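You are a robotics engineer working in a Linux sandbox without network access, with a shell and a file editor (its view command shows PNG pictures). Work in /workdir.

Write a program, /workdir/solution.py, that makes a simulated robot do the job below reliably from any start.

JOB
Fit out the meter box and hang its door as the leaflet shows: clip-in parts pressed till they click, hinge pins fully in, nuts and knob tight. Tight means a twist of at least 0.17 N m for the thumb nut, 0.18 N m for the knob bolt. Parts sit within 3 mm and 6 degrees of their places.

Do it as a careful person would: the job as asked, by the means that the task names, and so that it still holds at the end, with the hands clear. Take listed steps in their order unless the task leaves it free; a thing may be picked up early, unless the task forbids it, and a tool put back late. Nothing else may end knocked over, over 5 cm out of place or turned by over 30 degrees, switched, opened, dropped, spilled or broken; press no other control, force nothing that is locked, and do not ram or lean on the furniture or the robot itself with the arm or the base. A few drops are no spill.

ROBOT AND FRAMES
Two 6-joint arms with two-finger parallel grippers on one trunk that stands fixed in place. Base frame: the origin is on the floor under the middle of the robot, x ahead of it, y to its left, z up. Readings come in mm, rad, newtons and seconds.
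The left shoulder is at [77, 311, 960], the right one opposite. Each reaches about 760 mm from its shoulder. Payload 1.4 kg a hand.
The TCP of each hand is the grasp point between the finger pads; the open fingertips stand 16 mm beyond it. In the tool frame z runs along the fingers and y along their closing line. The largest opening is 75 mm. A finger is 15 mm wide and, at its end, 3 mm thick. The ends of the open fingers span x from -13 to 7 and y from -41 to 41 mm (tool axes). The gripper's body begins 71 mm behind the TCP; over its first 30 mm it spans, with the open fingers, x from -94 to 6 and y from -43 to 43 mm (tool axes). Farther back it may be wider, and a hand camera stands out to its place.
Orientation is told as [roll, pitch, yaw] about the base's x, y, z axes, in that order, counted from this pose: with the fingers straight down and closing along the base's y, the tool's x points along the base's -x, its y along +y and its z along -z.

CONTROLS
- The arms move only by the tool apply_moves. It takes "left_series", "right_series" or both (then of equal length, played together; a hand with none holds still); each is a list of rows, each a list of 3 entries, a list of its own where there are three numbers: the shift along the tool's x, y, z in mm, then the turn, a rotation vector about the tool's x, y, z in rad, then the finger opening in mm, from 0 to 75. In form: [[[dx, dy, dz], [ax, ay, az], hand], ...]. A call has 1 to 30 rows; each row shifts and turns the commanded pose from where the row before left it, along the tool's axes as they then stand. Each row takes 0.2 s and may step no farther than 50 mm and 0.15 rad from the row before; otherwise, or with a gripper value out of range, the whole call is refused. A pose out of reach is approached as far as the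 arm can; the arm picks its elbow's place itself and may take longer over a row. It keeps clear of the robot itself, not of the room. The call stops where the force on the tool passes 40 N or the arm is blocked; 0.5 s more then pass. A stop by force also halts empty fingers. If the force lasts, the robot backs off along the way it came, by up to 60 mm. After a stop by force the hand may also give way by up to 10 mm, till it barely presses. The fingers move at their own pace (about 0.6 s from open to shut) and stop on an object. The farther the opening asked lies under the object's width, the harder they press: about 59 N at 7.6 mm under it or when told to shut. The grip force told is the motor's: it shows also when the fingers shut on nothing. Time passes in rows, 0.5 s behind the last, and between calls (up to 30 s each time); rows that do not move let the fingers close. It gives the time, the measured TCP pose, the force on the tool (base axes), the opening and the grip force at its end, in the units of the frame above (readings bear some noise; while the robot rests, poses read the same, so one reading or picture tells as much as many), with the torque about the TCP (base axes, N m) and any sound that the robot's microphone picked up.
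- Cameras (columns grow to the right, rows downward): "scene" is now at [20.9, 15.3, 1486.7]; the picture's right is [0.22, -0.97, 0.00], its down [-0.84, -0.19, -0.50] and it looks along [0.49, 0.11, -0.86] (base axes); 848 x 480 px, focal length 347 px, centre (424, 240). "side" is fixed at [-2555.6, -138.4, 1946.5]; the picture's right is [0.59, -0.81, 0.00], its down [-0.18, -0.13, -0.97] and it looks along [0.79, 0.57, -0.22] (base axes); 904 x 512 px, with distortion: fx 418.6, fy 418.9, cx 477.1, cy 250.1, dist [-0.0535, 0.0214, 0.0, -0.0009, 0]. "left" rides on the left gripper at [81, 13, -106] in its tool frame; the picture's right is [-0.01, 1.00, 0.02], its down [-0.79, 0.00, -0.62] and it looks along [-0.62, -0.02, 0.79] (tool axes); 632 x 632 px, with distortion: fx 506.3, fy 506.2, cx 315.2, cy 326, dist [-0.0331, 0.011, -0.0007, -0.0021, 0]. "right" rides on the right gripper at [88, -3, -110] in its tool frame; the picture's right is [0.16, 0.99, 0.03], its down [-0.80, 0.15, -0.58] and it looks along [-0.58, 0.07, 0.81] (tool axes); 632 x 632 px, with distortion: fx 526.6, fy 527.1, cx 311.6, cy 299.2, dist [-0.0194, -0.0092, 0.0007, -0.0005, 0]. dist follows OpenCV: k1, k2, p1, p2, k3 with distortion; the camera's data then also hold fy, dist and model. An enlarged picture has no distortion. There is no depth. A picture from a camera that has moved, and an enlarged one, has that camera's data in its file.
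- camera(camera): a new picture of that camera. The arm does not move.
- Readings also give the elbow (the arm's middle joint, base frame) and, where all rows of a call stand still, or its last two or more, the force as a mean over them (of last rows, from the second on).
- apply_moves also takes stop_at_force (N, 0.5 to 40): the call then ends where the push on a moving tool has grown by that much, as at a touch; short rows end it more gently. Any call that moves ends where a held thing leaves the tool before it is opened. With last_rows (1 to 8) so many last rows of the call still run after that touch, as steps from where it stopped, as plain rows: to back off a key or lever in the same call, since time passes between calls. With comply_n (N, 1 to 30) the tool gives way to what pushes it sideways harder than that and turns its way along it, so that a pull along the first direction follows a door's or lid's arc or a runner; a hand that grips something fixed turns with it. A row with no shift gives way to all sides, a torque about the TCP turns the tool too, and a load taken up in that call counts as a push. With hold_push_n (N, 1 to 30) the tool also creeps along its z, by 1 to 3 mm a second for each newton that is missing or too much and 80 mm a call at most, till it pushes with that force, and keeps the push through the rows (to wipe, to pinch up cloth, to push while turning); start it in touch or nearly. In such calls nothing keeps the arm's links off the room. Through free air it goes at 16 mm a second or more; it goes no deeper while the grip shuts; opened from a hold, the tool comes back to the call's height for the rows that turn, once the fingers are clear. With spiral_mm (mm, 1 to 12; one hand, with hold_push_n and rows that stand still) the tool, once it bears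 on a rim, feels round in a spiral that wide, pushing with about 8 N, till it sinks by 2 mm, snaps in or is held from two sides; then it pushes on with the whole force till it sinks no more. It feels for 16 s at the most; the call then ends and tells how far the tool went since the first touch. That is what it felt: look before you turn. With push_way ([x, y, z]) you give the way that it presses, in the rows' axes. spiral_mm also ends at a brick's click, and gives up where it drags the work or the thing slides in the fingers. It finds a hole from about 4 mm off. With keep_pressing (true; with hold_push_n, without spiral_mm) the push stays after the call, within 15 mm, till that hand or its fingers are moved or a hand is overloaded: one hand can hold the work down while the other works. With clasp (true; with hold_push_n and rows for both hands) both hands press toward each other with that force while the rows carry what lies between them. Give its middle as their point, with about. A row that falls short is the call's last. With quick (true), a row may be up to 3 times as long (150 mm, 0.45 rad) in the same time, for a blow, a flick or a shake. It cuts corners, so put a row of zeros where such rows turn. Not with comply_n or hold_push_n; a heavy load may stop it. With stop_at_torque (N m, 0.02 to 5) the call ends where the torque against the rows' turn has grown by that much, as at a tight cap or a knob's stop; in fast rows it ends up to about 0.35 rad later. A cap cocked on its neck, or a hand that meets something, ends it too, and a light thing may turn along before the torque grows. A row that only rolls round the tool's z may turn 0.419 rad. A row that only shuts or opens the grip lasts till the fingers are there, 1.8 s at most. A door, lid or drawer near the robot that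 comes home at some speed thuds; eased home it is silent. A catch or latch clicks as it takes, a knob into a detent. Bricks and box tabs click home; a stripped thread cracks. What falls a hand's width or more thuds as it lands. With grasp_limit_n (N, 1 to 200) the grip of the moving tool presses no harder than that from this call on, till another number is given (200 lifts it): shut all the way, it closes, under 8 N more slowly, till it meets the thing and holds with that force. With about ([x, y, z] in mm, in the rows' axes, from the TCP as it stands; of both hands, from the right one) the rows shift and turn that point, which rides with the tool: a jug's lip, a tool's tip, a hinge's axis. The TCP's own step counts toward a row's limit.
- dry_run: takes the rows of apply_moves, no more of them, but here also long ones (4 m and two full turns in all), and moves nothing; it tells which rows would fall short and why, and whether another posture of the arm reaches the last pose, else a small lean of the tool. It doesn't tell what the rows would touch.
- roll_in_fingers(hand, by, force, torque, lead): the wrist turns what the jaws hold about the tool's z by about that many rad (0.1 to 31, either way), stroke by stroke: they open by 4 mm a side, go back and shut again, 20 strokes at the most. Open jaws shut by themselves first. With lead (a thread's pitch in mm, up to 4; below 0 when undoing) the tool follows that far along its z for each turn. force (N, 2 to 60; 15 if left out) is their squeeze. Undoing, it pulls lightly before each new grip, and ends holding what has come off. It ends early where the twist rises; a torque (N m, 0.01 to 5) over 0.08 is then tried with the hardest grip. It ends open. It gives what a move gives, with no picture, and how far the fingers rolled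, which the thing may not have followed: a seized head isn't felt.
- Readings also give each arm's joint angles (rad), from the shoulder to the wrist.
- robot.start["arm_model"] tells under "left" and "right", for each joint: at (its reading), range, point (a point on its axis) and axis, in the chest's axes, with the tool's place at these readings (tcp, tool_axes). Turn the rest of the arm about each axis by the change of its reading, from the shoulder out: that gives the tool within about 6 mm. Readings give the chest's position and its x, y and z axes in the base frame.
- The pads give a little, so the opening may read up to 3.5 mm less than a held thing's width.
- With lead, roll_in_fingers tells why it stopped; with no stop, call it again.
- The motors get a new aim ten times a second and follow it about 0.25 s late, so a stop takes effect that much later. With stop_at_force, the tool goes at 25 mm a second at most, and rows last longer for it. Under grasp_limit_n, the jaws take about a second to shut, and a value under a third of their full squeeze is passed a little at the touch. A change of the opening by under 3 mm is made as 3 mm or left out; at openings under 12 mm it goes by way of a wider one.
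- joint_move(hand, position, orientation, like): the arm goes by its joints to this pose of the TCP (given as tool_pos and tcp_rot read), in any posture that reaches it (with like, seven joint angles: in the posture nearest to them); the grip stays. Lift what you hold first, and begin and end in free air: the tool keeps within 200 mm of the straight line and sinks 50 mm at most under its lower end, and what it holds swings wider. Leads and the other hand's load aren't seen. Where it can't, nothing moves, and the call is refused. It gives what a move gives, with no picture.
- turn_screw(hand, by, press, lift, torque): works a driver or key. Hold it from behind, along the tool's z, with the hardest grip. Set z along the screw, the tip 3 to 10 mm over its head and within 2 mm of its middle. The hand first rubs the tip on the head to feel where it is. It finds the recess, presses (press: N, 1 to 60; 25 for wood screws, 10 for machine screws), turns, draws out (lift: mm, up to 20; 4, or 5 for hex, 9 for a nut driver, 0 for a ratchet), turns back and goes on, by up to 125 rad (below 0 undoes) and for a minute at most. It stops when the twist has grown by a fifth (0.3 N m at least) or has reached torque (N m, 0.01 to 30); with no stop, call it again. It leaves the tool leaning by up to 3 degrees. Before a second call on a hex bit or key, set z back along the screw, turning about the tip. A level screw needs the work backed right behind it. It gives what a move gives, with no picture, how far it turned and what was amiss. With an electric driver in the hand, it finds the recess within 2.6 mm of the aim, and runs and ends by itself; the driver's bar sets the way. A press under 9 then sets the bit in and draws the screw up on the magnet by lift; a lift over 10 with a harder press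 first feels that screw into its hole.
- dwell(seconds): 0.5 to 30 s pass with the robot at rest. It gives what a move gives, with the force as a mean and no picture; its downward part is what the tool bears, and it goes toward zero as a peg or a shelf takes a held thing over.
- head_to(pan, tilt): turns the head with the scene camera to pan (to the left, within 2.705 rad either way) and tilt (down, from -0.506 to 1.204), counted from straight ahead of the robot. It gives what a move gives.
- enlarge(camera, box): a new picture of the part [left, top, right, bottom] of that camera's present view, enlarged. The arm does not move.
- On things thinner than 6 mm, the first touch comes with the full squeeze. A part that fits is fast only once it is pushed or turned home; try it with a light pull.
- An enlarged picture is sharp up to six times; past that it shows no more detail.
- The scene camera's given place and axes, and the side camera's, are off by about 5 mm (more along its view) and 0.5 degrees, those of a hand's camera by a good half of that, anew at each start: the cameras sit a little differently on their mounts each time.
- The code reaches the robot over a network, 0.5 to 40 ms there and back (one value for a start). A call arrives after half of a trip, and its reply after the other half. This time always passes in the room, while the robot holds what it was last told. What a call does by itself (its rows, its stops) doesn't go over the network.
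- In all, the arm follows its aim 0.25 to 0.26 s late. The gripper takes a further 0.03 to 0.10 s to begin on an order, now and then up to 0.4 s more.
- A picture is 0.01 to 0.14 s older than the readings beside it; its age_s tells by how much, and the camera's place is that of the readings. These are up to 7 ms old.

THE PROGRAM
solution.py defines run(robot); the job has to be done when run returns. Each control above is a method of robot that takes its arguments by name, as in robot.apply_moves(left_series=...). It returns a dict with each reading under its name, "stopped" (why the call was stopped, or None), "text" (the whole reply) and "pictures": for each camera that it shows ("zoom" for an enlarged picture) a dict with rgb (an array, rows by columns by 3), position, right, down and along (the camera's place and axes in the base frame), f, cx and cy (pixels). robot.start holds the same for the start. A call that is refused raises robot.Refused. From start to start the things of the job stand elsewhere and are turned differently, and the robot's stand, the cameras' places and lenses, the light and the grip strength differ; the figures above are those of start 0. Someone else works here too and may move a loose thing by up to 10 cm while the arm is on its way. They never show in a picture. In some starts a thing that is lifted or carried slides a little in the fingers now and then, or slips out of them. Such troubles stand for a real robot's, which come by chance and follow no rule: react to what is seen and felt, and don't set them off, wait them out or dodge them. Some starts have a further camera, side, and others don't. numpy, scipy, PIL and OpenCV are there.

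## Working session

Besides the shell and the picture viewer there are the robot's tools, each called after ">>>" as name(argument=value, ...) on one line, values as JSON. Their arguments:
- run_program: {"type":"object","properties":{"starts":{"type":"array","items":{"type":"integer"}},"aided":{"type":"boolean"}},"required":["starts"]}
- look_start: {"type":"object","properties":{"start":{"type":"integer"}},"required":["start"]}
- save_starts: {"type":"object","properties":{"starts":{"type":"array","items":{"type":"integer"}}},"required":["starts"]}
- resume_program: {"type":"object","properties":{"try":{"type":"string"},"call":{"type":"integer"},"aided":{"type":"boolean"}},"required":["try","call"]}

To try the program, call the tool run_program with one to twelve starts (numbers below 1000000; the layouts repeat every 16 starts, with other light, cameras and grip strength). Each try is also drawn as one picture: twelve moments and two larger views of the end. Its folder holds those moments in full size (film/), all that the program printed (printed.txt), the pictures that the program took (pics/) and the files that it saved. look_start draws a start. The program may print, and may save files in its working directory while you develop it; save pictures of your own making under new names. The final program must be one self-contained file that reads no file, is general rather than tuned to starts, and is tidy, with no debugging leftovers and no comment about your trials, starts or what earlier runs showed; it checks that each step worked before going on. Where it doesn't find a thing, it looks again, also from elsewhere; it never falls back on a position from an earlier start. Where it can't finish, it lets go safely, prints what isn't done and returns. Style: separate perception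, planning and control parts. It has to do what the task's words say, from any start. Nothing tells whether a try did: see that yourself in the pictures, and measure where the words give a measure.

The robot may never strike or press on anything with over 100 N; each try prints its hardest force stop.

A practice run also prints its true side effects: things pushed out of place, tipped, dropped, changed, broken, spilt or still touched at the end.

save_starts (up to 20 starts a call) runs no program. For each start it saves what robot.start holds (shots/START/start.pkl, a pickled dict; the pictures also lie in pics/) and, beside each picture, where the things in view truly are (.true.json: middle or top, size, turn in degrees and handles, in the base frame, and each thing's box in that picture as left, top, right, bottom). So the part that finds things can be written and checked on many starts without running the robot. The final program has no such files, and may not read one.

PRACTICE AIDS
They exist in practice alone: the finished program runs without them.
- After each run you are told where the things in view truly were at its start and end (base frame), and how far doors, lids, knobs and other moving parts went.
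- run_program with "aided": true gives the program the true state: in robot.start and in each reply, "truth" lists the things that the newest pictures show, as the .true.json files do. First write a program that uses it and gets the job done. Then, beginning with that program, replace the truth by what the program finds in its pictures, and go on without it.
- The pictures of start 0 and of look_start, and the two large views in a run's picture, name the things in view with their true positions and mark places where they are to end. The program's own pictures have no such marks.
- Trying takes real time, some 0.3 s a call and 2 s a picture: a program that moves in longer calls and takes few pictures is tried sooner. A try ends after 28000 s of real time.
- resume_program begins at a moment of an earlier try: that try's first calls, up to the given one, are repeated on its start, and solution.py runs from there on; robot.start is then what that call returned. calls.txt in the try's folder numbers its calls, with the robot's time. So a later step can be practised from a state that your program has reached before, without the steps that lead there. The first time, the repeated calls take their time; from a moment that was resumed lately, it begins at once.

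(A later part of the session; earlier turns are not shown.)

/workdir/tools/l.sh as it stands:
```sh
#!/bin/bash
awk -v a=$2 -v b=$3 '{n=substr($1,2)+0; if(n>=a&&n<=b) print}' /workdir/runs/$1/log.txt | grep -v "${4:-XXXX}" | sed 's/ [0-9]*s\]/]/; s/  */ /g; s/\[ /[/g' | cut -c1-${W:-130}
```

>>> run_program(starts=[25,27,28,29], aided=true)

```text
start 25: the program ran to its end; ended at 2579 s after 1480 calls; force stops 0; side effects: none; picture: runs/045_start25/film.png
truly, at the start (base frame, mm): fuse board middle [637.0, -137.0, 756.0], turned 82.0 degrees; case door middle [586.0, 420.0, 767.0], turned 90.0 degrees; hinge pin middle [400.0, 498.0, 768.0], turned 88.0 degrees; hinge pin middle [445.0, 498.0, 768.0], turned 88.0 degrees; cable grommet middle [394.0, 2.0, 755.0], turned 103.0 degrees; cable grommet middle [433.0, -20.0, 755.0], turned 78.0 degrees; earth grommet middle [356.0, 221.0, 741.0], turned -97.0 degrees; thumb nut middle [390.0, 227.0, 755.0], turned 100.0 degrees; thumb nut middle [339.0, -74.0, 741.0], turned -61.0 degrees; fuse carrier middle [417.0, 80.0, 754.0], turned -108.0 degrees; fuse carrier middle [404.0, -238.0, 754.0], turned -23.0 degrees; fuse carrier middle [386.0, -124.0, 754.0], turned 72.0 degrees; neutral link middle [524.0, -256.0, 756.0], turned 169.0 degrees; main switch middle [477.0, -112.0, 756.0], turned -122.0 degrees; electric meter middle [376.0, 166.0, 763.0], turned -83.0 degrees; terminal cover middle [467.0, -192.0, 755.0], turned 96.0 degrees
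truly, at the end (base frame, mm): case door middle [567.0, 142.0, 823.0], turned -89.0 degrees; hinge pin middle [669.0, 28.0, 816.0], turned -179.0 degrees; hinge pin middle [666.0, 257.0, 816.0], turned 11.0 degrees; electric meter middle [590.0, 169.0, 786.0], turned -89.0 degrees; sight window middle [605.0, 170.0, 819.0], turned 91.0 degrees; knob bolt middle [484.0, 141.0, 820.0], turned 105.0 degrees
[834 1498s] TROUBLE left hand out of reach, approached as far as the arm can: row 9 (row 9: the arm would meet the robot
[976 1737s] TROUBLE the neutral link is no longer where it was
All parts are fitted.
[1480 2579s] home off [-2.  3.] -0.1 3646s real 126s cpu

start 27: the program crashed; ended at 126 s after 52 calls; force stops 0; side effects: none; picture: runs/045_start27/film.png
truly, at the start (base frame, mm): fuse board middle [682.0, -81.0, 769.0], turned 86.0 degrees; case door middle [576.0, 460.0, 780.0], turned 99.0 degrees; hinge pin middle [382.0, 512.0, 781.0], turned 99.0 degrees; hinge pin middle [427.0, 518.0, 781.0], turned 99.0 degrees; cable grommet middle [353.0, 386.0, 758.0], turned -83.0 degrees; cable grommet middle [384.0, 70.0, 754.0], turned -168.0 degrees; earth grommet middle [416.0, 191.0, 768.0], turned -127.0 degrees; thumb nut middle [425.0, 258.0, 768.0], turned -95.0 degrees; thumb nut middle [401.0, -32.0, 754.0], turned -51.0 degrees; fuse carrier middle [579.0, -291.0, 753.0], turned -166.0 degrees; fuse carrier middle [479.0, -76.0, 775.0], turned -7.0 degrees; fuse carrier middle [431.0, -127.0, 767.0], turned 118.0 degrees; neutral link middle [453.0, -201.0, 769.0], turned -95.0 degrees; main switch middle [570.0, -221.0, 769.0], turned -150.0 degrees; electric meter middle [552.0, -38.0, 776.0], turned 5.0 degrees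; terminal cover middle [555.0, -139.0, 768.0], turned 139.0 degrees
truly, at the end (base frame, mm): fuse board middle [682.0, -81.0, 769.0], turned 86.0 degrees; case door middle [576.0, 460.0, 780.0], turned 99.0 degrees; hinge pin middle [382.0, 512.0, 781.0], turned 99.0 degrees; hinge pin middle [427.0, 518.0, 781.0], turned 99.0 degrees; cable grommet middle [353.0, 386.0, 758.0], turned -83.0 degrees; cable grommet middle [384.0, 70.0, 754.0], turned -168.0 degrees; thumb nut middle [401.0, -32.0, 754.0], turned -51.0 degrees; fuse carrier middle [579.0, -291.0, 753.0], turned -166.0 degrees; fuse carrier middle [479.0, -76.0, 775.0], turned -7.0 degrees; fuse carrier middle [431.0, -127.0, 767.0], turned 118.0 degrees; neutral link middle [453.0, -201.0, 769.0], turned -95.0 degrees; main switch middle [570.0, -221.0, 769.0], turned -150.0 degrees; electric meter middle [552.0, -38.0, 776.0], turned 5.0 degrees; terminal cover middle [555.0, -139.0, 768.0], turned 139.0 degrees; sight window middle [437.0, 66.0, 766.0], turned 113.0 degrees; knob bolt middle [411.0, 459.0, 788.0], turned -83.0 degrees
secure, part)
    ~~~~~~~~~~~~^^^^^^^^^^^^^^^^^^^
  File "solution.py", line 2471, in persist
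    return action(*arguments)
  File "solution.py", line 2509, in secure
    self.put_on_board(part)
    ~~~~~~~~~~~~~~~~~^^^^^^
  File "solution.py", line 2385, in put_on_board
    self.put(*self.bring(part, inverse(self.world.box.pose) @ (upright or places)))
              ~~~~~~~~~~^^^^^^^^^^^^^^^^^^^^^^^^^^^^^^^^^^^^^^^^^^^^^^^^^^^^^^^^^^
  File "solution.py", line 2363, in bring
    arm = self.pick(part, transfer.grasp, approach if seated else HOVER * Z)
  File "solution.py", line 2728, in g
    r=f(s,*a,**k)
  File "solution.py", line 2204, in pick
    if not self.look_at(arm, part):
           ~~~~~~~~~~~~^^^^^^^^^^^
  File "solution.py", line 2280, in look_at
    world.find_missing(world.finder(view, arm.hand))
    ~~~~~~~~~~~~~~~~~~^^^^^^^^^^^^^^^^^^^^^^^^^^^^^^
  File "solution.py", line 1586, in find_missing
    guesses = finder.find(kind, len(missing), self.bodies(), ground, earlier[kind] if earlier else (), traces)
  File "solution.py", line 2728, in g
    r=f(s,*a,**k)
  File "solution.py", line 1070, in find
    guesses = [guess for spot in spots for guess in self._guesses(kind, spot)]
                                                    ~~~~~~~~~~~~~^^^^^^^^^^^^
  File "solution.py", line 1146, in _guesses
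    guesses = best_first(attempt(spot, rotation, 5 + 0.3 * radius, leaning, doubt)
                         for rotation, leaning, doubt in self._attitudes(kind, spot, radius))
  File "solution.py", line 1050, in best_first
    return sorted(guesses, key=lambda guess: -guess.score)
  File "solution.py", line 1146, in <genexpr>
    guesses = best_first(attempt(spot, rotation, 5 + 0.3 * radius, leaning, doubt)
                         ~~~~~~~^^^^^^^^^^^^^^^^^^^^^^^^^^^^^^^^^^^^^^^^^^^^^^^^^^
  File "solution.py", line 1143, in attempt
    score, body = slide(view, body, math.ceil(reach * view.pixels_per_mm(spot)))
                  ~~~~~^^^^^^^^^^^^^^^^^^^^^^^^^^^^^^^^^^^^^^^^^^^^^^^^^^^^^^^^^
  File "solution.py", line 996, in slide
    windows = np.lib.stride_tricks.sliding_window_view(view.edge_maps, (2 * reach + 1,) * 2, (1, 2))
    raise ValueError(
        'window shape cannot be larger than input array shape')
ValueError: window shape cannot be larger than input array shape

start 28: the program ran to its end; ended at 2144 s after 1266 calls; force stops 0; side effects: none; picture: runs/045_start28/film.png
truly, at the start (base frame, mm): fuse board middle [697.0, -96.0, 767.0], turned 94.0 degrees; case door middle [620.0, 453.0, 778.0], turned 99.0 degrees; hinge pin middle [422.0, 524.0, 779.0], turned 92.0 degrees; hinge pin middle [467.0, 528.0, 779.0], turned 92.0 degrees; cable grommet middle [492.0, -22.0, 766.0], turned -163.0 degrees; cable grommet middle [460.0, 179.0, 766.0], turned -155.0 degrees; earth grommet middle [398.0, 201.0, 752.0], turned -166.0 degrees; thumb nut middle [406.0, 54.0, 752.0], turned 153.0 degrees; thumb nut middle [406.0, 164.0, 752.0], turned 77.0 degrees; fuse carrier middle [521.0, -286.0, 751.0], turned 7.0 degrees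; fuse carrier middle [536.0, -134.0, 765.0], turned 123.0 degrees; fuse carrier middle [459.0, -123.0, 765.0], turned -60.0 degrees; neutral link middle [494.0, -180.0, 767.0], turned -135.0 degrees; main switch middle [615.0, -148.0, 767.0], turned -174.0 degrees; electric meter middle [579.0, -57.0, 774.0], turned 25.0 degrees; terminal cover middle [475.0, -229.0, 766.0], turned 139.0 degrees
truly, at the end (base frame, mm): case door middle [603.0, 183.0, 834.0], turned -85.0 degrees; hinge pin middle [711.0, 78.0, 827.0], turned -175.0 degrees; hinge pin middle [691.0, 305.0, 827.0], turned 8.0 degrees; electric meter middle [622.0, 213.0, 797.0], turned -85.0 degrees; sight window middle [638.0, 214.0, 830.0], turned 95.0 degrees; knob bolt middle [520.0, 176.0, 830.0], turned 127.0 degrees
[305 508s] TROUBLE the fuse board is no longer where it was
All parts are fitted.
[1266 2143s] home off [-2. -6.] 0.7 3110s real 128s cpu

start 29: the program ran to its end; ended at 2708 s after 1695 calls; force stops 0; side effects: none; picture: runs/045_start29/film.png
truly, at the start (base frame, mm): fuse board middle [732.0, -184.0, 763.0], turned 81.0 degrees; case door middle [674.0, 431.0, 774.0], turned 87.0 degrees; hinge pin middle [495.0, 514.0, 775.0], turned 86.0 degrees; hinge pin middle [540.0, 513.0, 775.0], turned 86.0 degrees; cable grommet middle [518.0, 218.0, 762.0], turned 129.0 degrees; cable grommet middle [475.0, 286.0, 762.0], turned 138.0 degrees; earth grommet middle [468.0, 192.0, 762.0], turned 81.0 degrees; thumb nut middle [454.0, 22.0, 762.0], turned 46.0 degrees; thumb nut middle [438.0, -307.0, 747.0], turned 148.0 degrees; fuse carrier middle [477.0, -284.0, 761.0], turned -146.0 degrees; fuse carrier middle [497.0, -120.0, 761.0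], turned 174.0 degrees; fuse carrier middle [449.0, -165.0, 761.0], turned -84.0 degrees; neutral link middle [469.0, -234.0, 763.0], turned -93.0 degrees; main switch middle [545.0, -145.0, 763.0], turned 54.0 degrees; electric meter middle [519.0, -48.0, 770.0], turned 72.0 degrees; terminal cover middle [550.0, -221.0, 762.0], turned -84.0 degrees
truly, at the end (base frame, mm): fuse board middle [661.0, 115.0, 782.0], turned -93.0 degrees; case door middle [641.0, 116.0, 832.0], turned -93.0 degrees; hinge pin middle [736.0, -6.0, 825.0], turned 177.0 degrees; hinge pin middle [748.0, 227.0, 825.0], turned 176.0 degrees; fuse carrier middle [683.0, 54.0, 797.0], turned -93.0 degrees; fuse carrier middle [684.0, 85.0, 797.0], turned -94.0 degrees; main switch middle [690.0, 199.0, 796.0], turned -93.0 degrees; electric meter middle [665.0, 143.0, 793.0], turned -93.0 degrees; terminal cover middle [636.0, 144.0, 792.0], turned 87.0 degrees; sight window middle [680.0, 142.0, 828.0], turned 87.0 degrees; knob bolt middle [556.0, 120.0, 828.0], turned -34.0 degrees
[895 1528s] TROUBLE the fuse carrier does not click
[959 1596s] TROUBLE the fuse carrier does not click
[1000 1633s] TROUBLE the fingers shut to 38.9 mm on the 28.6 mm of the fuse carrier
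[1050 1693s] TROUBLE the fingers don't get round the fuse carrier
[1084 1724s] TROUBLE the fingers shut to 38.6 mm on the 28.6 mm of the fuse carrier
[1119 1754s] TROUBLE the fingers shut to 0.0 mm on the 10.5 mm of the fuse carrier
All parts are fitted.
[1695 2708s] home off [29. -5.] -1.1 3936s real 159s cpu
```

```bash
cd /workdir && mkdir -p bak/38 && cp src/*.py bak/38/ && cat src/e_recognise.py; sed -n '/^def slide/,$p' src/d_fitting.py
```

```text
# ======================================================================================
# Perception, part 2: finding the loose parts by colour and outline.
# ======================================================================================

SMALL = 62.0
LOOK_ALIKE = {"black": ("black", "grey", "iron", "hole", "ink"), "grey": ("black", "grey", "iron", "hole", "ink", "steel"),
              "white": ("white", "ivory", "steel"), "steel": ("white", "ivory", "steel")}


def ramp(value, none, full):
    return np.clip((value - none) / (full - none), 0, 1)


def surroundings(values):
    """The median over a wide area round each pixel, for values between -3 and 3."""
    levels = np.clip(128 + 40 * values[::4, ::4], 0, 255).astype(np.uint8)
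    return (cv2.resize(cv2.medianBlur(levels, 31), values.shape[::-1]).astype(np.float32) - 128) / 40


def colour_maps(view, grey):
    """For each of the kit's colours, how well each pixel has it; `grey` is how steel looks."""
    red, green, blue = cv2.split(np.log((view.rgb + np.float32(8)) / (grey + 8).astype(np.float32)))
    redness, yellowness, light = red - green, green - blue, green - surroundings(green)
    tint, golden = np.hypot(redness, yellowness), yellowness - np.maximum(surroundings(yellowness), 0.25)
    glint = ramp(light, 0.25, 0.5) * ramp(green, 0.5, 0.7) * ramp(yellowness, 0.1, 0.2)
    maps = {"black": ramp(light, -0.25, -0.55) * ramp(tint, 0.28, 0.14),
            "grey": ramp(tint, 0.24, 0.13) * ramp(light, 0.4, 0.1),
            "white": ramp(tint, 0.2, 0.11) * ramp(green, -0.5, 0.2),
            "steel": ramp(tint, 0.2, 0.11) * ramp(green, -1.0, -0.3),
            "green": ramp(redness, -0.15, -0.35),
            "yellow": ramp(golden, 0.25, 0.5) * ramp(green, -0.6, 0.0),
            "brass": np.maximum(ramp(golden, 0.1, 0.3) * ramp(redness, -0.15, 0.0), glint),
            "brown": ramp(redness, 0.15, 0.28) * ramp(green, -0.25, -0.5)}
    return {**maps, "ivory": maps["white"], "iron": maps["black"]}


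def silhouette(view, bodies):
    mask = np.zeros(view.size[::-1], np.uint8)
    for _, corners in layers(bodies):
        paint(mask, view.project(corners), 1)
    return mask


Guess = collections.namedtuple("Guess", "score body leaning doubt")


def best_first(guesses):
    return sorted(guesses, key=lambda guess: -guess.score)


class Finder:
    """Looks for parts in one view; `home` is where the box first stood on the bench."""

    def __init__(self, view, box, home, grey):
        self.view, self.box, self.home, self.ground = view, box, home, None
        self.coarse, self.coarser = view.reduced(2), view.reduced(6)
        self.colours = colour_maps(self.coarse, grey)

    def find(self, kind, count, known, ground, earlier=(), traces=()):
        """The best guesses, new or earlier ones, for up to `count` parts of a kind that lie on a relief.

        `traces` are bodies at the places where such parts were last known to be, from which they may have fallen.
        """
        self.ground = ground
        fallen = [self._settled(body, -Z) for body in traces]
        fallen = [body for body in fallen if self.view.shows(self.view.project(body.middle))]
        spots = [*(body.world(kind.shape.centroid) for body in fallen), *self._spots(kind, 2 * count + 7, known)]
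        guesses = [guess for spot in spots for guess in self._guesses(kind, spot)]
        guesses = best_first(guesses)[:8 + 6 * count]
        guesses = [guess for guess in guesses if guess.score > 0.35 * guesses[0].score]
        guesses = [self.refine(kind, guess, known) for guess in guesses + [Guess(0, body, True, 0.04) for body in fallen]]
        found = []
        for guess in best_first([*guesses, *earlier]):
            if len(found) < count and self._covered(guess.body, [other.body for other in found]) < 0.3:
                found.append(guess)
        return found

    def refine(self, kind, guess, known):
        """Fits a guess to the sharp picture, keeping it on the ground."""
        body = guess.body
        turn = min(2.5 / body.radius, 0.14)
        lean = max(turn, 0.1 * (not kind.large)) if guess.leaning else 0.004
        near = [other for other in known if other.distance(body.middle) < body.radius + 40]
        stages = [(self.view, share * spread([1.5, 1.5, 0.5], [lean, lean, turn]), 40) for share in (1.0, 0.3)]
        if kind.large and guess.leaning:
            shares = (self.coarser, 1.0), (self.coarser, 0.6), (self.coarse, 0.4), (self.coarse, 0.3), (self.view, 0.15)
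            stages[:1] = [(view, share * spread(9, [0.12, 0.12, 0.07]), 200) for view, share in shares]
        for view, doubt, tries in stages:
            fit = align([view], [body], doubt, None, near, tries)
            body = self._settled(body.at(fit.motion @ body.pose), body.middle - self.view.eye)
        score = fit.score * self._size_credit(body) * self._colour_share(kind, body, near)
        return guess._replace(score=score - guess.doubt - 0.12 * self._topples(body), body=body)

    def recheck(self, kind, body, known):
        """The guess that a part is still where it was; this is taken as sure if it would be hidden there."""
        turn = min(1.5 / body.radius, 0.08)
        doubt = spread([2.0, 2.0, 0.5], 0) + spread(0, [turn, turn, 0.25 if kind.round else turn], body.pose)
        fit = align([self.view], [body], doubt, None, known, 60)
        score = fit.score * (0.8 + 0.3 * self._colour_share(kind, body.at(fit.motion @ body.pose)))
        spin = pose(rotation=rot(Z * (fit.twist[3:] @ body.pose[:3, 2]) * kind.round))
        return Guess(1.0 if fit.samples < 25 else score * ramp(norm(fit.twist[:3]), 12, 4), body.at(body.pose @ spin), False, 0)

    def _bench_mask(self, beyond):
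        """Which pixels of the coarse view show the board or the bench, up to some way beyond the board's back."""
        pixels = np.moveaxis(np.indices(self.coarser.size[::-1])[::-1], 0, -1)
        points = self.coarser.at_height(pixels.reshape(-1, 2), self.box.world((0, 0, BOARD_TOP))[2])
        mask = np.zeros(len(points), bool)
        for body, half, front in ((self.box, BOARD_X[1] + 15, BOARD_Y[0] - 15), (self.home, BENCH_HALF, BENCH_FRONT - 10)):
            x, y, _ = body.local(points).T
            mask |= (np.abs(x) < half) & (y > front) & (y < BOARD_Y[1] + beyond)
        for body in self.view.blockers:
            mask &= ~body.hides(points, self.view.eye)
        return cv2.resize(mask.reshape(pixels.shape[:2]).astype(np.float32), self.coarse.size.tolist())

    def _spots(self, kind, count, known):
        """Points just over the ground about which there is much of the kind's colour, and no known thing to account for it."""
        view, free = self.coarse, self._bench_mask(60 * kind.large)
        alike = LOOK_ALIKE.get(kind.colour, (kind.colour,))
        for item, corners in layers([body for body in known if body.radius > SMALL], True):
            if item.colour != "wood":
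                paint(free, view.project(corners), 0.3 * (item.colour not in alike))
        free *= 1 - cv2.dilate(silhouette(view, [body for body in known if body.radius <= SMALL]), None)
        middle = view.at_height(view.size * [0.5, 0.4], self.box.pose[2, 3])
        size = np.sort(kind.shape.high - kind.shape.low)[1] * self.box.scale * view.pixels_per_mm(middle)
        amount = self.colours[kind.colour] * free
        amount = cv2.blur(cv2.blur(amount, (int(size),) * 2), (7, 7)) - 0.6 * cv2.blur(amount, (int(3 * size),) * 2)
        enough = max(0.04, 0.2 * amount.max())
        for _ in range(count):
            _, most, _, site = cv2.minMaxLoc(amount)
            if most > enough:
                ray = view.at_height(np.array(site, float), self.ground.bench + np.arange(110, 5, -2.0)[:, None])
                yield ray[np.argmax(ray[:, 2] < np.maximum(self.ground.height(ray, -6), self.ground.bench) + 9)]
                cv2.circle(amount, site, int(0.7 * size), 0.0, -1)

    def _guesses(self, kind, spot):
        """The likeliest few ways in which a part might lie at a spot."""
        view, radius = self.coarser if kind.large else self.coarse, kind.shape.radius * self.box.scale

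        def attempt(middle, rotation, reach, leaning, doubt):
            body = Body(kind.shape, pose(middle - rotation @ kind.shape.centroid * self.box.scale, rotation), self.box.scale)
            score, body = slide(view, body, math.ceil(reach * view.pixels_per_mm(spot)))
            return Guess(score * self._size_credit(body) - doubt / 2, body, leaning, doubt)

        guesses = best_first(attempt(spot, rotation, 5 + 0.3 * radius, leaning, doubt)
                             for rotation, leaning, doubt in self._attitudes(kind, spot, radius))
        best = [guess for guess in guesses if not guess.leaning][:5]
        for guess in [guess for guess in guesses if guess.leaning][:3]:
            for turn in itertools.product((0.25, 0.25, 0.12), (X, -X, Y, -Y, Z, -Z)):
                rotation = rot(turn[0] * turn[1] * (0.2 if kind.large else 1)) @ guess.body.pose[:3, :3]
                guess = best_first([guess, attempt(guess.body.world(kind.shape.centroid), rotation, 3, True, guess.doubt)])[0]
            best.append(guess)
        return [guess._replace(score=guess.score * self._colour_share(kind, guess.body)) for guess in best]

    def _attitudes(self, kind, spot, radius):
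        """Each way of lying flat, and of leaning where the ground has a step, with how unlikely it is."""
        ring = circle(1.0, 0.0, sides=48)
        heights = self.ground.height(spot + (radius + 12) * ring)
        axis = cross(unit((heights - heights.mean()) @ ring), Z)
        leans = (0.0, *kind.leans) if np.ptp(heights) > 5 else (0.0,)
        steps = 2 * round(min(max(0.9 * radius, 18), 72) / 2)
        for lean, (rank, rest) in itertools.product(leans, enumerate(kind.rests)):
            folds = len(kind.alike) if abs(rest[2, 2]) > 0.9 else 1
            doubt = 0.04 * (lean != 0) + 0.06 * (rank > 1 and not kind.round)
            count = 1 if folds >= 12 else max(math.ceil(steps / folds), 5)
            for turn in np.linspace(0, 2 * math.pi / folds, count, endpoint=False):
                yield rot(lean * axis) @ rot(turn * Z) @ rest, lean != 0, doubt

    def _settled(self, body, ray):
        """The body moved along a ray to the lowest place where it is not sunk in the ground."""
        points = body.world(body.shape.points[thin_out(len(body.shape.points), 300)])
        shifts = np.arange(body.corners[:, 2].min() - self.ground.bench, -110, -0.5)[:, None] * ray / -ray[2]
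        moved = points + shifts[:, None]
        sunk = (self.ground.height(moved, -2) - moved[..., 2]).max(1)
        first = np.argmax(sunk < 0.5)
        return body.at(shifted(body.pose, shifts[first] + np.clip(sunk[first], 0, 0.5) * ray / ray[2]))

    def _topples(self, body):
        """From 0, where the body's middle lies over what bears it, to 1, where it lies well outside."""
        points = body.world(body.shape.points)
        gaps = points[:, 2] - self.ground.height(points, 2)
        feet = cv2.convexHull(points[gaps < max(gaps.min(), 0) + 2, :2].astype(np.float32))
        return float(ramp(-cv2.pointPolygonTest(feet, body.world(body.shape.centroid)[:2].tolist(), True), 1, 3))

    def _size_credit(self, body):
        """Favours a guess that accounts for more of the picture."""
        _, width, length = np.sort(body.shape.high - body.shape.low) * body.scale * self.view.pixels_per_mm(body.middle)
        return min(self.view.area(body) / (width * length), 1.0) ** 0.3

    def _patch(self, body):
        """The window of the coarse view round a body, and its corner."""
        pixels = self.coarse.project(body.corners)
        low = np.clip(pixels.min(0) - 6, 0, self.coarse.size - 2).astype(int)
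        high = np.clip(pixels.max(0) + 7, low + 1, self.coarse.size).astype(int)
        return (slice(low[1], high[1]), slice(low[0], high[0])), low

    def _colour_share(self, kind, body, others=()):
        """How well the colours bear a guess out: right ones inside, others round it, shade in holes, no second part."""
        window, corner = self._patch(body)
        names, light = ["outside", "any", "hole", *self.colours], self.coarse.rgb[window][..., 1] + 8.0
        labels = np.zeros(light.shape, np.uint8)
        for item, corners in layers([body], True):
            if isinstance(item, Piece) or body.pose[:3, :3] @ item.normal @ (self.view.eye - corners[0]) > 0:
                paint(labels, self.coarse.project(corners) - corner, names.index(item.colour) if item.colour in names else 1)
        right = sum(self.colours[names[k]][window][labels == k].sum() for k in np.unique(labels) if k > 2)
        ring = (cv2.dilate(labels, None, iterations=4) > 0) & (cv2.dilate(labels, None) == 0)
        spill = self.colours[kind.colour][window][ring].sum() / max(ring.sum(), 1)
        glare = light[labels == 2].mean() / light[labels > 0].mean() if kind.round and (labels == 2).any() else 0
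        taken = self._covered(body, [other for other in others if other.radius <= SMALL])
        return float(ramp(right / max((labels > 2).sum(), 1), 0, 0.65) * (1 - 0.7 * spill) * ramp(taken, 0.7, 0.25)
                     * (1 - 0.4 * ramp(glare, 0.98, 1.12)))

    def _covered(self, body, others):
        if not others:
            return 0.0
        own = silhouette(self.coarse, [body])
        return np.count_nonzero(own & silhouette(self.coarse, others)) / max(np.count_nonzero(own), 1)
def slide(view, body, reach):
    """Slides a body level, by up to `reach` pixels, to where its edges agree best: the score and the body."""
    index, points, weights = body.visible_edges(view.eye, 160)
    pixels = view.project(points)
    along = view.project(points + 0.1 * body.shape.tangents[index] @ body.pose[:3, :3].T) - pixels
    direction = np.rint(np.arctan2(along[:, 0], -along[:, 1]) * DIRECTIONS / math.pi).astype(int) % DIRECTIONS
    inside = view.shows(pixels, reach)
    column, row = np.rint(pixels[inside] - reach).astype(int).T
    windows = np.lib.stride_tricks.sliding_window_view(view.edge_maps, (2 * reach + 1,) * 2, (1, 2))
    scores = np.tensordot(weights[inside].astype(np.float32), windows[direction[inside], row, column], 1)
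    shift = np.array(np.unravel_index(scores.argmax(), scores.shape))[::-1] - reach
    middle = view.at_height(view.project(body.middle) + shift, body.middle[2])
    return float(scores.max() / weights.sum()), body.at(shifted(body.pose, middle - body.middle))
```

```bash
cd /workdir && W=200 tools/l.sh 045_start27 40 60; ls runs/045_start27/dbg
```

```text
[40] sight 0.55 n500 [0.5 0.6 0.2] [0.1 -0.1 0.1]
[49] find case door [(0.61, array([592., 458., 779.]))]
[49] find fuse board [(0.66, array([694., -82., 768.]))]
[49] find electric meter [(0.61, array([565., -39., 775.]))]
[49] find sight window [(0.75, array([451., 66., 765.]))]
[49] find main switch [(0.71, array([581., -220., 768.]))]
[49] find terminal cover [(0.75, array([567., -139., 767.]))]
[49] find fuse carrier [(0.69, array([443., -126., 767.])), (0.62, array([589., -290., 752.])), (0.57, array([491., -75., 774.]))]
[49] find neutral link [(0.63, array([466., -200., 768.]))]
[49] find cable grommet [(0.49, array([398., 70., 754.])), (0.37, array([368., 384., 758.]))]
[49] find earth grommet [(0.77, array([431., 191., 767.]))]
[49] find thumb nut [(0.76, array([439., 257., 767.])), (0.71, array([413., -32., 753.]))]
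[49] find cable grommet [(0.49, array([398., 70., 754.])), (0.37, array([368., 384., 758.]))]
[49] survey missing []
[49] CHECKPOINT bearings 115s real 31s cpu
[52] sight 0.57 n40 [-3.7 -3.9 13.2] [-0.4 -0.1 -0.2]
[52] part fuse carrier 0.11 n198 [7.3 -5.3 0.4] [0.6 -1.4 -2.5]
0049_survey.jpg
0052_part_fuse_carrier.jpg
```

```bash
cd /workdir/tools && cat dbg2.py; cat ../src/f_calibration.py; sed -n '1,/^def slide/p' ../src/d_fitting.py
```

```text
import sys,glob,cv2,os
from sheet import sheet
# dbg2.py COLS SIZE RUN:n,n,n ...
cols,size=int(sys.argv[1]),int(sys.argv[2]); F=[]
for a in sys.argv[3:]:
    run,ns=a.split(':')
    for n in ns.split(','): F+=sorted(glob.glob(f'/workdir/runs/{run}/dbg/{int(n):04d}*.jpg'))[:1]
ims=[cv2.imread(f)[:,:,::-1] for f in F]; ims=[cv2.resize(i,None,fx=size/i.shape[1],fy=size/i.shape[1],interpolation=cv2.INTER_AREA) for i in ims]
sheet(ims,cols,'/tmp/s.jpg',[os.path.basename(f)[:-4] for f in F])


# ======================================================================================
# Perception, part 3: where the hands and the cameras truly are.
# ======================================================================================

PLAY, FLEX = -np.array([0.16, 0.08, 0.05, 0.03, 0.05, 0.06]) * DEG, 0.07
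DRIFT = np.append(np.array([0.15, 0.12, 0.15, 0.28, 0.3, 0.3]) * DEG, [1.2, 1.2, 1.2])
Posture = collections.namedtuple("Posture", "reading lead")


class Calibration:
    """A Kalman filter over the box's place and size, the cameras' mounts and the errors of the arms' readings.

    An arm's base stands a little off. A joint's true angle is its reading plus a fixed offset, some play and
    flex against the way it is strained, and a small drift that holds only near the latest look.
    """

    def __init__(self, mounts):
        fields = {"box": (np.zeros(5), [25, 25, 25, 0.04, 0.04]),
                  "scene": (np.zeros(6), [6, 6, 9, 0.01, 0.01, 0.01])}
        for hand in HANDS:
            fields[hand] = np.zeros(6), [3, 3, 3.5, 0.005, 0.005, 0.005]
            fields[hand, "base"] = np.array([0, 0, 0, 0, -0.4 * DEG, 0]), [4, 4, 4, 0.5 * DEG, 0.5 * DEG, 0]
            fields[hand, "offset"] = np.zeros(6), np.array([1.5, 1.5, 2, 3, 3, 3]) * DEG
            fields[hand, "play"] = PLAY, np.full(6, 0.08 * DEG)
            fields[hand, "drift"] = np.zeros(9), DRIFT
        ends = np.cumsum([len(mean) for mean, _ in fields.values()])
        self.slot = {name: slice(end - len(mean), end) for (name, (mean, _)), end in zip(fields.items(), ends)}
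        self.state = np.concatenate([mean for mean, _ in fields.values()])
        self.covariance = np.diag(np.concatenate([deviation for _, deviation in fields.values()]) ** 2)
        self.mounts = mounts

    def __getitem__(self, name):
        return self.state[self.slot[name]]

    @property
    def box(self):
        *position, yaw, scale = self["box"]
        return Body(BOX, pose(position, rot(yaw * Z)), scale)

    @box.setter
    def box(self, body):
        self["box"][:] = *body.pose[:3, 3], yaw_of(body.pose), body.scale

    def mount(self, camera):
        """A hand camera's pose in its tool's frame; the scene camera's in the room."""
        return self.mounts[camera] @ pose(self[camera][:3], rot(self[camera][3:]))

    def chain(self, hand):
        base = pose(ARM_BASE[hand] + self[hand, "base"][:3] + self[hand, "drift"][6:], rot(self[hand, "base"][3:]))
        return Chain(base, self[hand, "offset"], tuple(np.rint(self.mounts[hand][:3, 3])))

    def error(self, hand, posture):
        """True joint angles less their readings; a posture's lead is how far the command lies ahead of these."""
        offset, slack = self[hand, "offset"], friction(posture.reading)
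        strain = np.clip(posture.lead / slack, -1, 1)
        borne = AS_READ[hand].torques(posture.reading + offset, HAND_WEIGHT * Z, HAND_MIDDLE) / STIFFNESS
        flex = FLEX * (borne + posture.lead - strain * slack)
        return offset + self[hand, "drift"][:6] + self[hand, "play"] * strain - flex

    def settle(self, *names):
        """From now on these fields count as known."""
        for name in names:
            self.covariance[self.slot[name]] = self.covariance[:, self.slot[name]] = 0

    def wander(self, hand, way):
        """Forgets a share of an arm's drift, the more the farther (mm) it goes."""
        slot, kept = self.slot[hand, "drift"], math.exp(-way / 300)
        self.state[slot] *= kept
        self.covariance[slot] *= kept
        self.covariance[:, slot] *= kept
        self.covariance[slot, slot] += (1 - kept ** 2) * np.diag(DRIFT ** 2)

    def _slopes(self, camera, view, pivot):
        """The twist by which things should seem moved in the view, and how that changes with the state."""
        state, here = self.state, pose_twist(view.pose @ inverse(camera()), pivot)
        slopes = np.zeros((6, len(state)))
        for index in np.flatnonzero(np.diag(self.covariance)):
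            self.state = state.copy()
            self.state[index] += 1e-6
            slopes[:, index] = (pose_twist(view.pose @ inverse(camera()), pivot) - here) / 1e-6
        self.state = state
        return here, slopes

    def learn(self, camera, view, fit, noise):
        """Takes in a fit of bodies whose places are known but for `noise` (see `spread`).

        `camera()` gives the camera's pose among these bodies by the filter's state.
        """
        noise, before = noise @ noise.T + np.linalg.inv(fit.information + np.diag([1e-4] * 3 + [1] * 3)), self.state
        for _ in range(3 if norm(fit.twist[:3]) > 6 else 1):
            expected, slopes = self._slopes(camera, view, fit.pivot)
            gain = self.covariance @ slopes.T @ np.linalg.inv(slopes @ self.covariance @ slopes.T + noise)
            self.state = before + gain @ (fit.twist - expected + slopes @ (self.state - before))
        keep = np.eye(len(before)) - gain @ slopes
        self.covariance = keep @ self.covariance @ keep.T + gain @ noise @ gain.T
        view.move_to(camera())

    def observe(self, camera, view, bodies, pivot, noise, least, blockers=()):
        """Fits the bodies to the view and, if the score is at least `least`, learns from that. Gives the fit."""
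        slopes = self._slopes(camera, view, pivot)[1]
        doubt = 1.5 * np.linalg.cholesky(slopes @ self.covariance @ slopes.T + noise @ noise.T)
        wide = norm(doubt[:3]) > 12
        fit = align_widely(view, bodies, doubt, pivot, blockers) if wide else align([view], bodies, doubt, pivot, blockers)
        if fit.score >= least:
            self.learn(camera, view, fit, noise)
        return fit

# ======================================================================================
# Perception, part 1: fitting solid models to the edges in pictures.
# ======================================================================================

DIRECTIONS = 8


class View:
    """A picture without distortion, with the pose of its camera (x right, y down, z ahead)."""

    def __init__(self, picture, place=None):
        self.rgb, self.f = picture["rgb"], float(picture["f"])
        self.centre = np.array([picture["cx"], picture["cy"]]) - 0.5
        self.size = np.array(self.rgb.shape[1::-1])
        if picture.get("dist") is not None:
            wanted = np.array([[self.f, 0, self.centre[0]], [0, self.f, self.centre[1]], [0, 0, 1]])
            lens = wanted.copy()
            lens[1, 1] = picture["fy"]
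            maps = cv2.initUndistortRectifyMap(lens, np.array(picture["dist"], float), None, wanted,
                                               self.rgb.shape[1::-1], cv2.CV_32FC1)
            self.rgb = cv2.remap(self.rgb, *maps, cv2.INTER_CUBIC, borderMode=cv2.BORDER_REPLICATE)
        self.pose = camera_pose(picture) if place is None else place
        self.blockers = []

    @property
    def eye(self):
        return self.pose[:3, 3]

    def move_to(self, place):
        """Corrects the camera's pose; what rides with the camera goes along."""
        motion, self.pose = place @ inverse(self.pose), place
        self.blockers = [body.at(motion @ body.pose) for body in self.blockers]

    def project(self, points):
        local = (np.asarray(points, float) - self.eye) @ self.pose[:3, :3]
        return local[..., :2] / np.maximum(local[..., 2:], 1e-3) * self.f + self.centre

    def ray(self, pixel):
        flat = (np.asarray(pixel, float) - self.centre) / self.f
        return unit(np.concatenate([flat, np.ones_like(flat[..., :1])], -1)) @ self.pose[:3, :3].T

    def at_height(self, pixel, z):
        ray = self.ray(pixel)
        return self.eye + ray * (z - self.eye[2]) / ray[..., 2:]

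    def shows(self, pixels, border=4):
        return ((pixels > border) & (pixels < self.size - 1 - border)).all(-1)

    def pixels_per_mm(self, point):
        return self.f / max((point - self.eye) @ self.pose[:3, 2], 1.0)

    def area(self, body):
        return cv2.contourArea(cv2.convexHull(self.project(body.corners).astype(np.float32)))

    def reduced(self, factor):
        size = self.size // factor
        rgb = cv2.resize(self.rgb[:size[1] * factor, :size[0] * factor], size.tolist(), interpolation=cv2.INTER_AREA)
        cx, cy = (self.centre + 0.5) / factor
        return View({"rgb": rgb, "f": self.f / factor, "cx": cx, "cy": cy}, self.pose)

    def tensor(self):
        """Products of the colour gradient's components, relative to the brightness round about."""
        image = cv2.GaussianBlur(self.rgb.astype(np.float32), (0, 0), 0.7)
        gx, gy = cv2.Sobel(image, -1, 1, 0, scale=0.125), cv2.Sobel(image, -1, 0, 1, scale=0.125)
        total = np.ones((1, 3))
        light = (cv2.blur(cv2.transform(image, total / 3), (25, 25)) + 30) ** 2
        return cv2.merge([cv2.transform(p, total) / light for p in (gx * gx, gx * gy, gy * gy)])

    def edge_maps(self):
        """For each of a few directions: how good an edge of that direction lies close to each pixel."""
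        maps = []
        for angle in np.arange(DIRECTIONS) * math.pi / DIRECTIONS:
            c, s = math.cos(angle), math.sin(angle)
            across = cv2.transform(self.tensor, 5 * np.array([[c * c, 2 * c * s, s * s]]) - [4, 0, 4])
            strength = np.maximum(np.sqrt(np.maximum(across, 0)) - 0.01, 0)
            maps.append(cv2.GaussianBlur(cv2.dilate(strength / (strength + 0.04), None), (0, 0), 0.8))
        return np.array(maps) - 0.5 * np.mean(maps, 0)

    def edge_profiles(self, pixels, normals, reach):
        """Along each normal, pixel by pixel: how good an edge peaks there (0 to 1), and its exact offset."""
        steps = np.arange(-reach - 1, reach + 2, dtype=np.float32)
        tangents = normals[:, ::-1] * [1, -1]
        line = pixels[:, None] + normals[:, None] * steps[:, None]
        t = sum(cv2.remap(self.tensor, (line + side * tangents[:, None]).astype(np.float32), None,
                          cv2.INTER_LINEAR, borderMode=cv2.BORDER_REPLICATE) for side in (-2, 0, 2)) / 3
        nx, ny = normals[:, :1].astype(np.float32), normals[:, 1:].astype(np.float32)
        across = np.maximum(t[..., 0] * nx * nx + 2 * t[..., 1] * nx * ny + t[..., 2] * ny * ny, 0)
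        strength = np.sqrt(np.maximum(across - 5 * (t[..., 0] + t[..., 2] - across), 0))[:, 1:-1]
        slope = np.sqrt(across)
        before, here, after = slope[:, :-2], slope[:, 1:-1], slope[:, 2:]
        peak = (here > before) & (here >= after)
        offsets = steps[1:-1] + peak * 0.5 * (before - after) / np.minimum(before - 2 * here + after, -1e-9)
        strength = np.maximum(strength - 0.004, 0)
        rival = ndimage.maximum_filter1d(here, 9, axis=1)
        return peak * strength / (0.7 * strength + 0.3 * rival + 0.025), offsets


def camera_pose(picture):
    u, _, vt = np.linalg.svd(np.column_stack([picture["right"], picture["down"], picture["along"]]))
    return pose(picture["position"], u @ vt)


def stitch(pictures):
    """Joins enlarged pictures of one camera into one."""
    f = min(p["f"] for p in pictures)
    centres = [np.array([p["cx"], p["cy"]]) for p in pictures]
    low = np.min([-c * f / p["f"] for p, c in zip(pictures, centres)], 0)
    high = np.max([(p["rgb"].shape[1::-1] - c) * f / p["f"] for p, c in zip(pictures, centres)], 0)
    width, height = np.rint(high - low).astype(int).tolist()
    canvas = np.zeros((height, width, 3), np.uint8)
    for picture, centre in zip(pictures, centres):
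        k = f / picture["f"]
        matrix = np.column_stack([k * np.eye(2), k * (-0.5 - centre) - low - 0.5])
        padded = cv2.copyMakeBorder(picture["rgb"], 1, 1, 1, 1, cv2.BORDER_REPLICATE)
        cv2.warpAffine(padded, matrix, (width, height), canvas, borderMode=cv2.BORDER_TRANSPARENT)
    return {**pictures[0], "rgb": canvas, "f": f, "cx": -low[0], "cy": -low[1]}


def spread(shift, turn, axes=None):
    """Square root of a pose's covariance, from its deviations along and about three axes."""
    axes = np.eye(3) if axes is None else axes[:3, :3]
    matrix = np.zeros((6, 6))
    matrix[:3, :3], matrix[3:, 3:] = axes * shift, axes * turn
    return matrix


def twist_pose(twist, pivot):
    """The motion that turns about the pivot by the twist's last three numbers and shifts by its first three."""
    return shifted(turned(np.eye(4), twist[3:], pivot), twist[:3])


def pose_twist(motion, pivot):
    return np.concatenate([apply(motion, pivot) - pivot, rotvec(motion)])


class EdgeSet:
    """The edge samples of some bodies that one view should show, and how they move with a twist."""

    def __init__(self, view, bodies, blockers, pivot, limit):
        found = [np.zeros((0, 8))]
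        for number, body in enumerate(bodies):
            index, points, weights = body.visible_edges(view.eye)
            tangents = body.shape.tangents[index] @ body.pose[:3, :3].T
            found.append(np.column_stack([points, tangents, weights, np.full(len(index), number)]))
        found = np.vstack(found)
        found = found[view.shows(view.project(found[:, :3]))]
        found = found[thin_out(len(found), 2 * limit)]
        for number, other in enumerate([*bodies, *blockers, *view.blockers]):
            found = found[(found[:, 7] == number) | ~other.hides(found[:, :3], view.eye)]
        found = found[thin_out(len(found), limit)]
        self.points, self.weights = found[:, :3], found[:, 6]
        self.pixels = view.project(self.points)
        self.normals = unit(view.project(self.points + 0.1 * found[:, 3:6]) - self.pixels)[:, ::-1] * [-1, 1]
        local = (self.points - view.eye) @ view.pose[:3, :3]
        depth = -np.sum(self.normals * local[:, :2], 1) / local[:, 2]
        gain = (np.column_stack([self.normals, depth]) * view.f / local[:, 2:]) @ view.pose[:3, :3].T
        self.slopes = np.hstack([gain, cross(self.points - pivot, gain)])


def thin_out(count, limit):
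    return np.arange(count) if count <= limit else np.linspace(0, count - 1, limit).astype(int)


class Fit:
    """What `align` found: the motion, the share of edges that agree, and the information about the twist."""

    def __init__(self, twist, pivot, score, information, samples):
        self.twist, self.pivot, self.motion = twist, pivot, twist_pose(twist, pivot)
        self.score, self.information, self.samples = score, information, samples


def _attraction(quality, offsets, width):
    """For each place on each profile: the pull of the best edge near by, and that edge's offset."""
    pull, target = np.zeros_like(quality), offsets.copy()
    count = quality.shape[1]
    reach = min(int(2.2 * width) + 1, count - 1)
    for step in range(-reach, reach + 1):
        source, here = slice(max(step, 0), count + min(step, 0)), slice(max(-step, 0), count + min(-step, 0))
        candidate = quality[:, source] * np.float32(math.exp(-0.5 * (step / width) ** 2))
        np.copyto(target[:, here], offsets[:, source], where=candidate > pull[:, here])
        np.maximum(pull[:, here], candidate, out=pull[:, here])
    return pull, target


def _descend(slopes, weights, quality, offsets, centre, tries, widths):
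    """Iterated edge matching from many first guesses at once, on the linearised problem."""
    count, size = slopes.shape
    reach = quality.shape[1] // 2
    rows = np.arange(count) * quality.shape[1] + reach
    products = (slopes[:, :, None] * slopes[:, None, :]).reshape(count, -1)
    for width in widths:
        pull, target = _attraction(quality, offsets, width)
        for _ in range(3):
            where = rows + np.clip(np.rint(tries @ slopes.T), -reach, reach).astype(int)
            gain = pull.ravel()[where] * (weights * min(1.0, 60 / weights.sum()) / width ** 2)
            matrix = (gain @ products).reshape(-1, size, size) + np.eye(size)
            tries = np.linalg.solve(matrix, ((gain * target.ravel()[where]) @ slopes - centre)[..., None])[..., 0]
        where = rows + np.clip(np.rint(tries @ slopes.T), -reach, reach).astype(int)
        agreement = pull.ravel()[where] * weights
        merit = agreement.sum(1) / weights.sum() - 0.003 * np.sum((tries + centre) ** 2, 1)
        order = np.argsort(-merit)[:max(1, len(tries) // 2)]
        tries = tries[order]
    return tries[0], agreement[order[0]]


def align(views, bodies, uncertainty, pivot=None, blockers=(), tries=120, limit=500):
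    """Finds the one rigid motion of the bodies that lays their edges on those in the views.

    `uncertainty` (6 x n, see `spread`) tells how far the twist about the pivot may be from zero.
    """
    pivot = bodies[0].middle if pivot is None else pivot
    random = np.random.default_rng(0)
    state = np.zeros(uncertainty.shape[1])
    for scatter, count in ((1.2, tries), (0.3, tries // 4), (0.0, 1)):
        motion = twist_pose(uncertainty @ state, pivot)
        moved = [body.at(motion @ body.pose) for body in bodies]
        sets = [EdgeSet(view, moved, blockers, apply(motion, pivot), limit if count == 1 else limit // 2)
                for view in views]
        slopes, weights = np.vstack([s.slopes for s in sets]), np.concatenate([s.weights for s in sets])
        if weights.sum() < 5:
            return Fit(np.zeros(6), pivot, 0.0, np.zeros((6, 6)), 0)
        wander = scatter * float(np.percentile(np.linalg.norm(slopes @ uncertainty, axis=1), 80))
        reach = int(min(2.5 * wander + 6, 150))
        profiles = [view.edge_profiles(s.pixels, s.normals, reach) for view, s in zip(views, sets) if len(s.pixels)]
        guesses = scatter * random.standard_normal((max(count, 1), len(state)))
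        guesses[0] = 0
        widths = [w for w in (12.0, 6.0, 3.0) if w < wander] + [1.8, 1.2]
        step, agreement = _descend(slopes @ uncertainty, weights, np.vstack([p[0] for p in profiles]),
                                   np.vstack([p[1] for p in profiles]), state, guesses, widths)
        state += step
    information = slopes.T @ (slopes * agreement[:, None]) * min(1.0, 60 / weights.sum())
    return Fit(uncertainty @ state, pivot, float(agreement.sum() / weights.sum()), information, len(weights))



def align_widely(view, bodies, uncertainty, pivot, blockers=()):
    """`align` for a large uncertainty: first on a reduced picture, from several starting places."""
    random, coarse = np.random.default_rng(0), view.reduced(2)
    best, best_score = np.eye(4), -1.0
    for attempt in range(10):
        start = twist_pose(uncertainty @ random.standard_normal(uncertainty.shape[1]) * 0.5 * (attempt > 0), pivot)
        for share in (0.7, 0.25):
            fit = align([coarse], [body.at(start @ body.pose) for body in bodies], share * uncertainty, pivot, blockers, 300)
            start = fit.motion @ start
        if fit.score > best_score:
            best, best_score = start, fit.score
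        if best_score > 0.5:
            break
    fit = align([view], [body.at(best @ body.pose) for body in bodies], spread(2.0, 0.008), apply(best, pivot), blockers)
    return Fit(pose_twist(fit.motion @ best, pivot), pivot, fit.score, fit.information, fit.samples)


def slide(view, body, reach):
```

View /workdir/runs/045_start27/dbg/0052_part_fuse_carrier.jpg

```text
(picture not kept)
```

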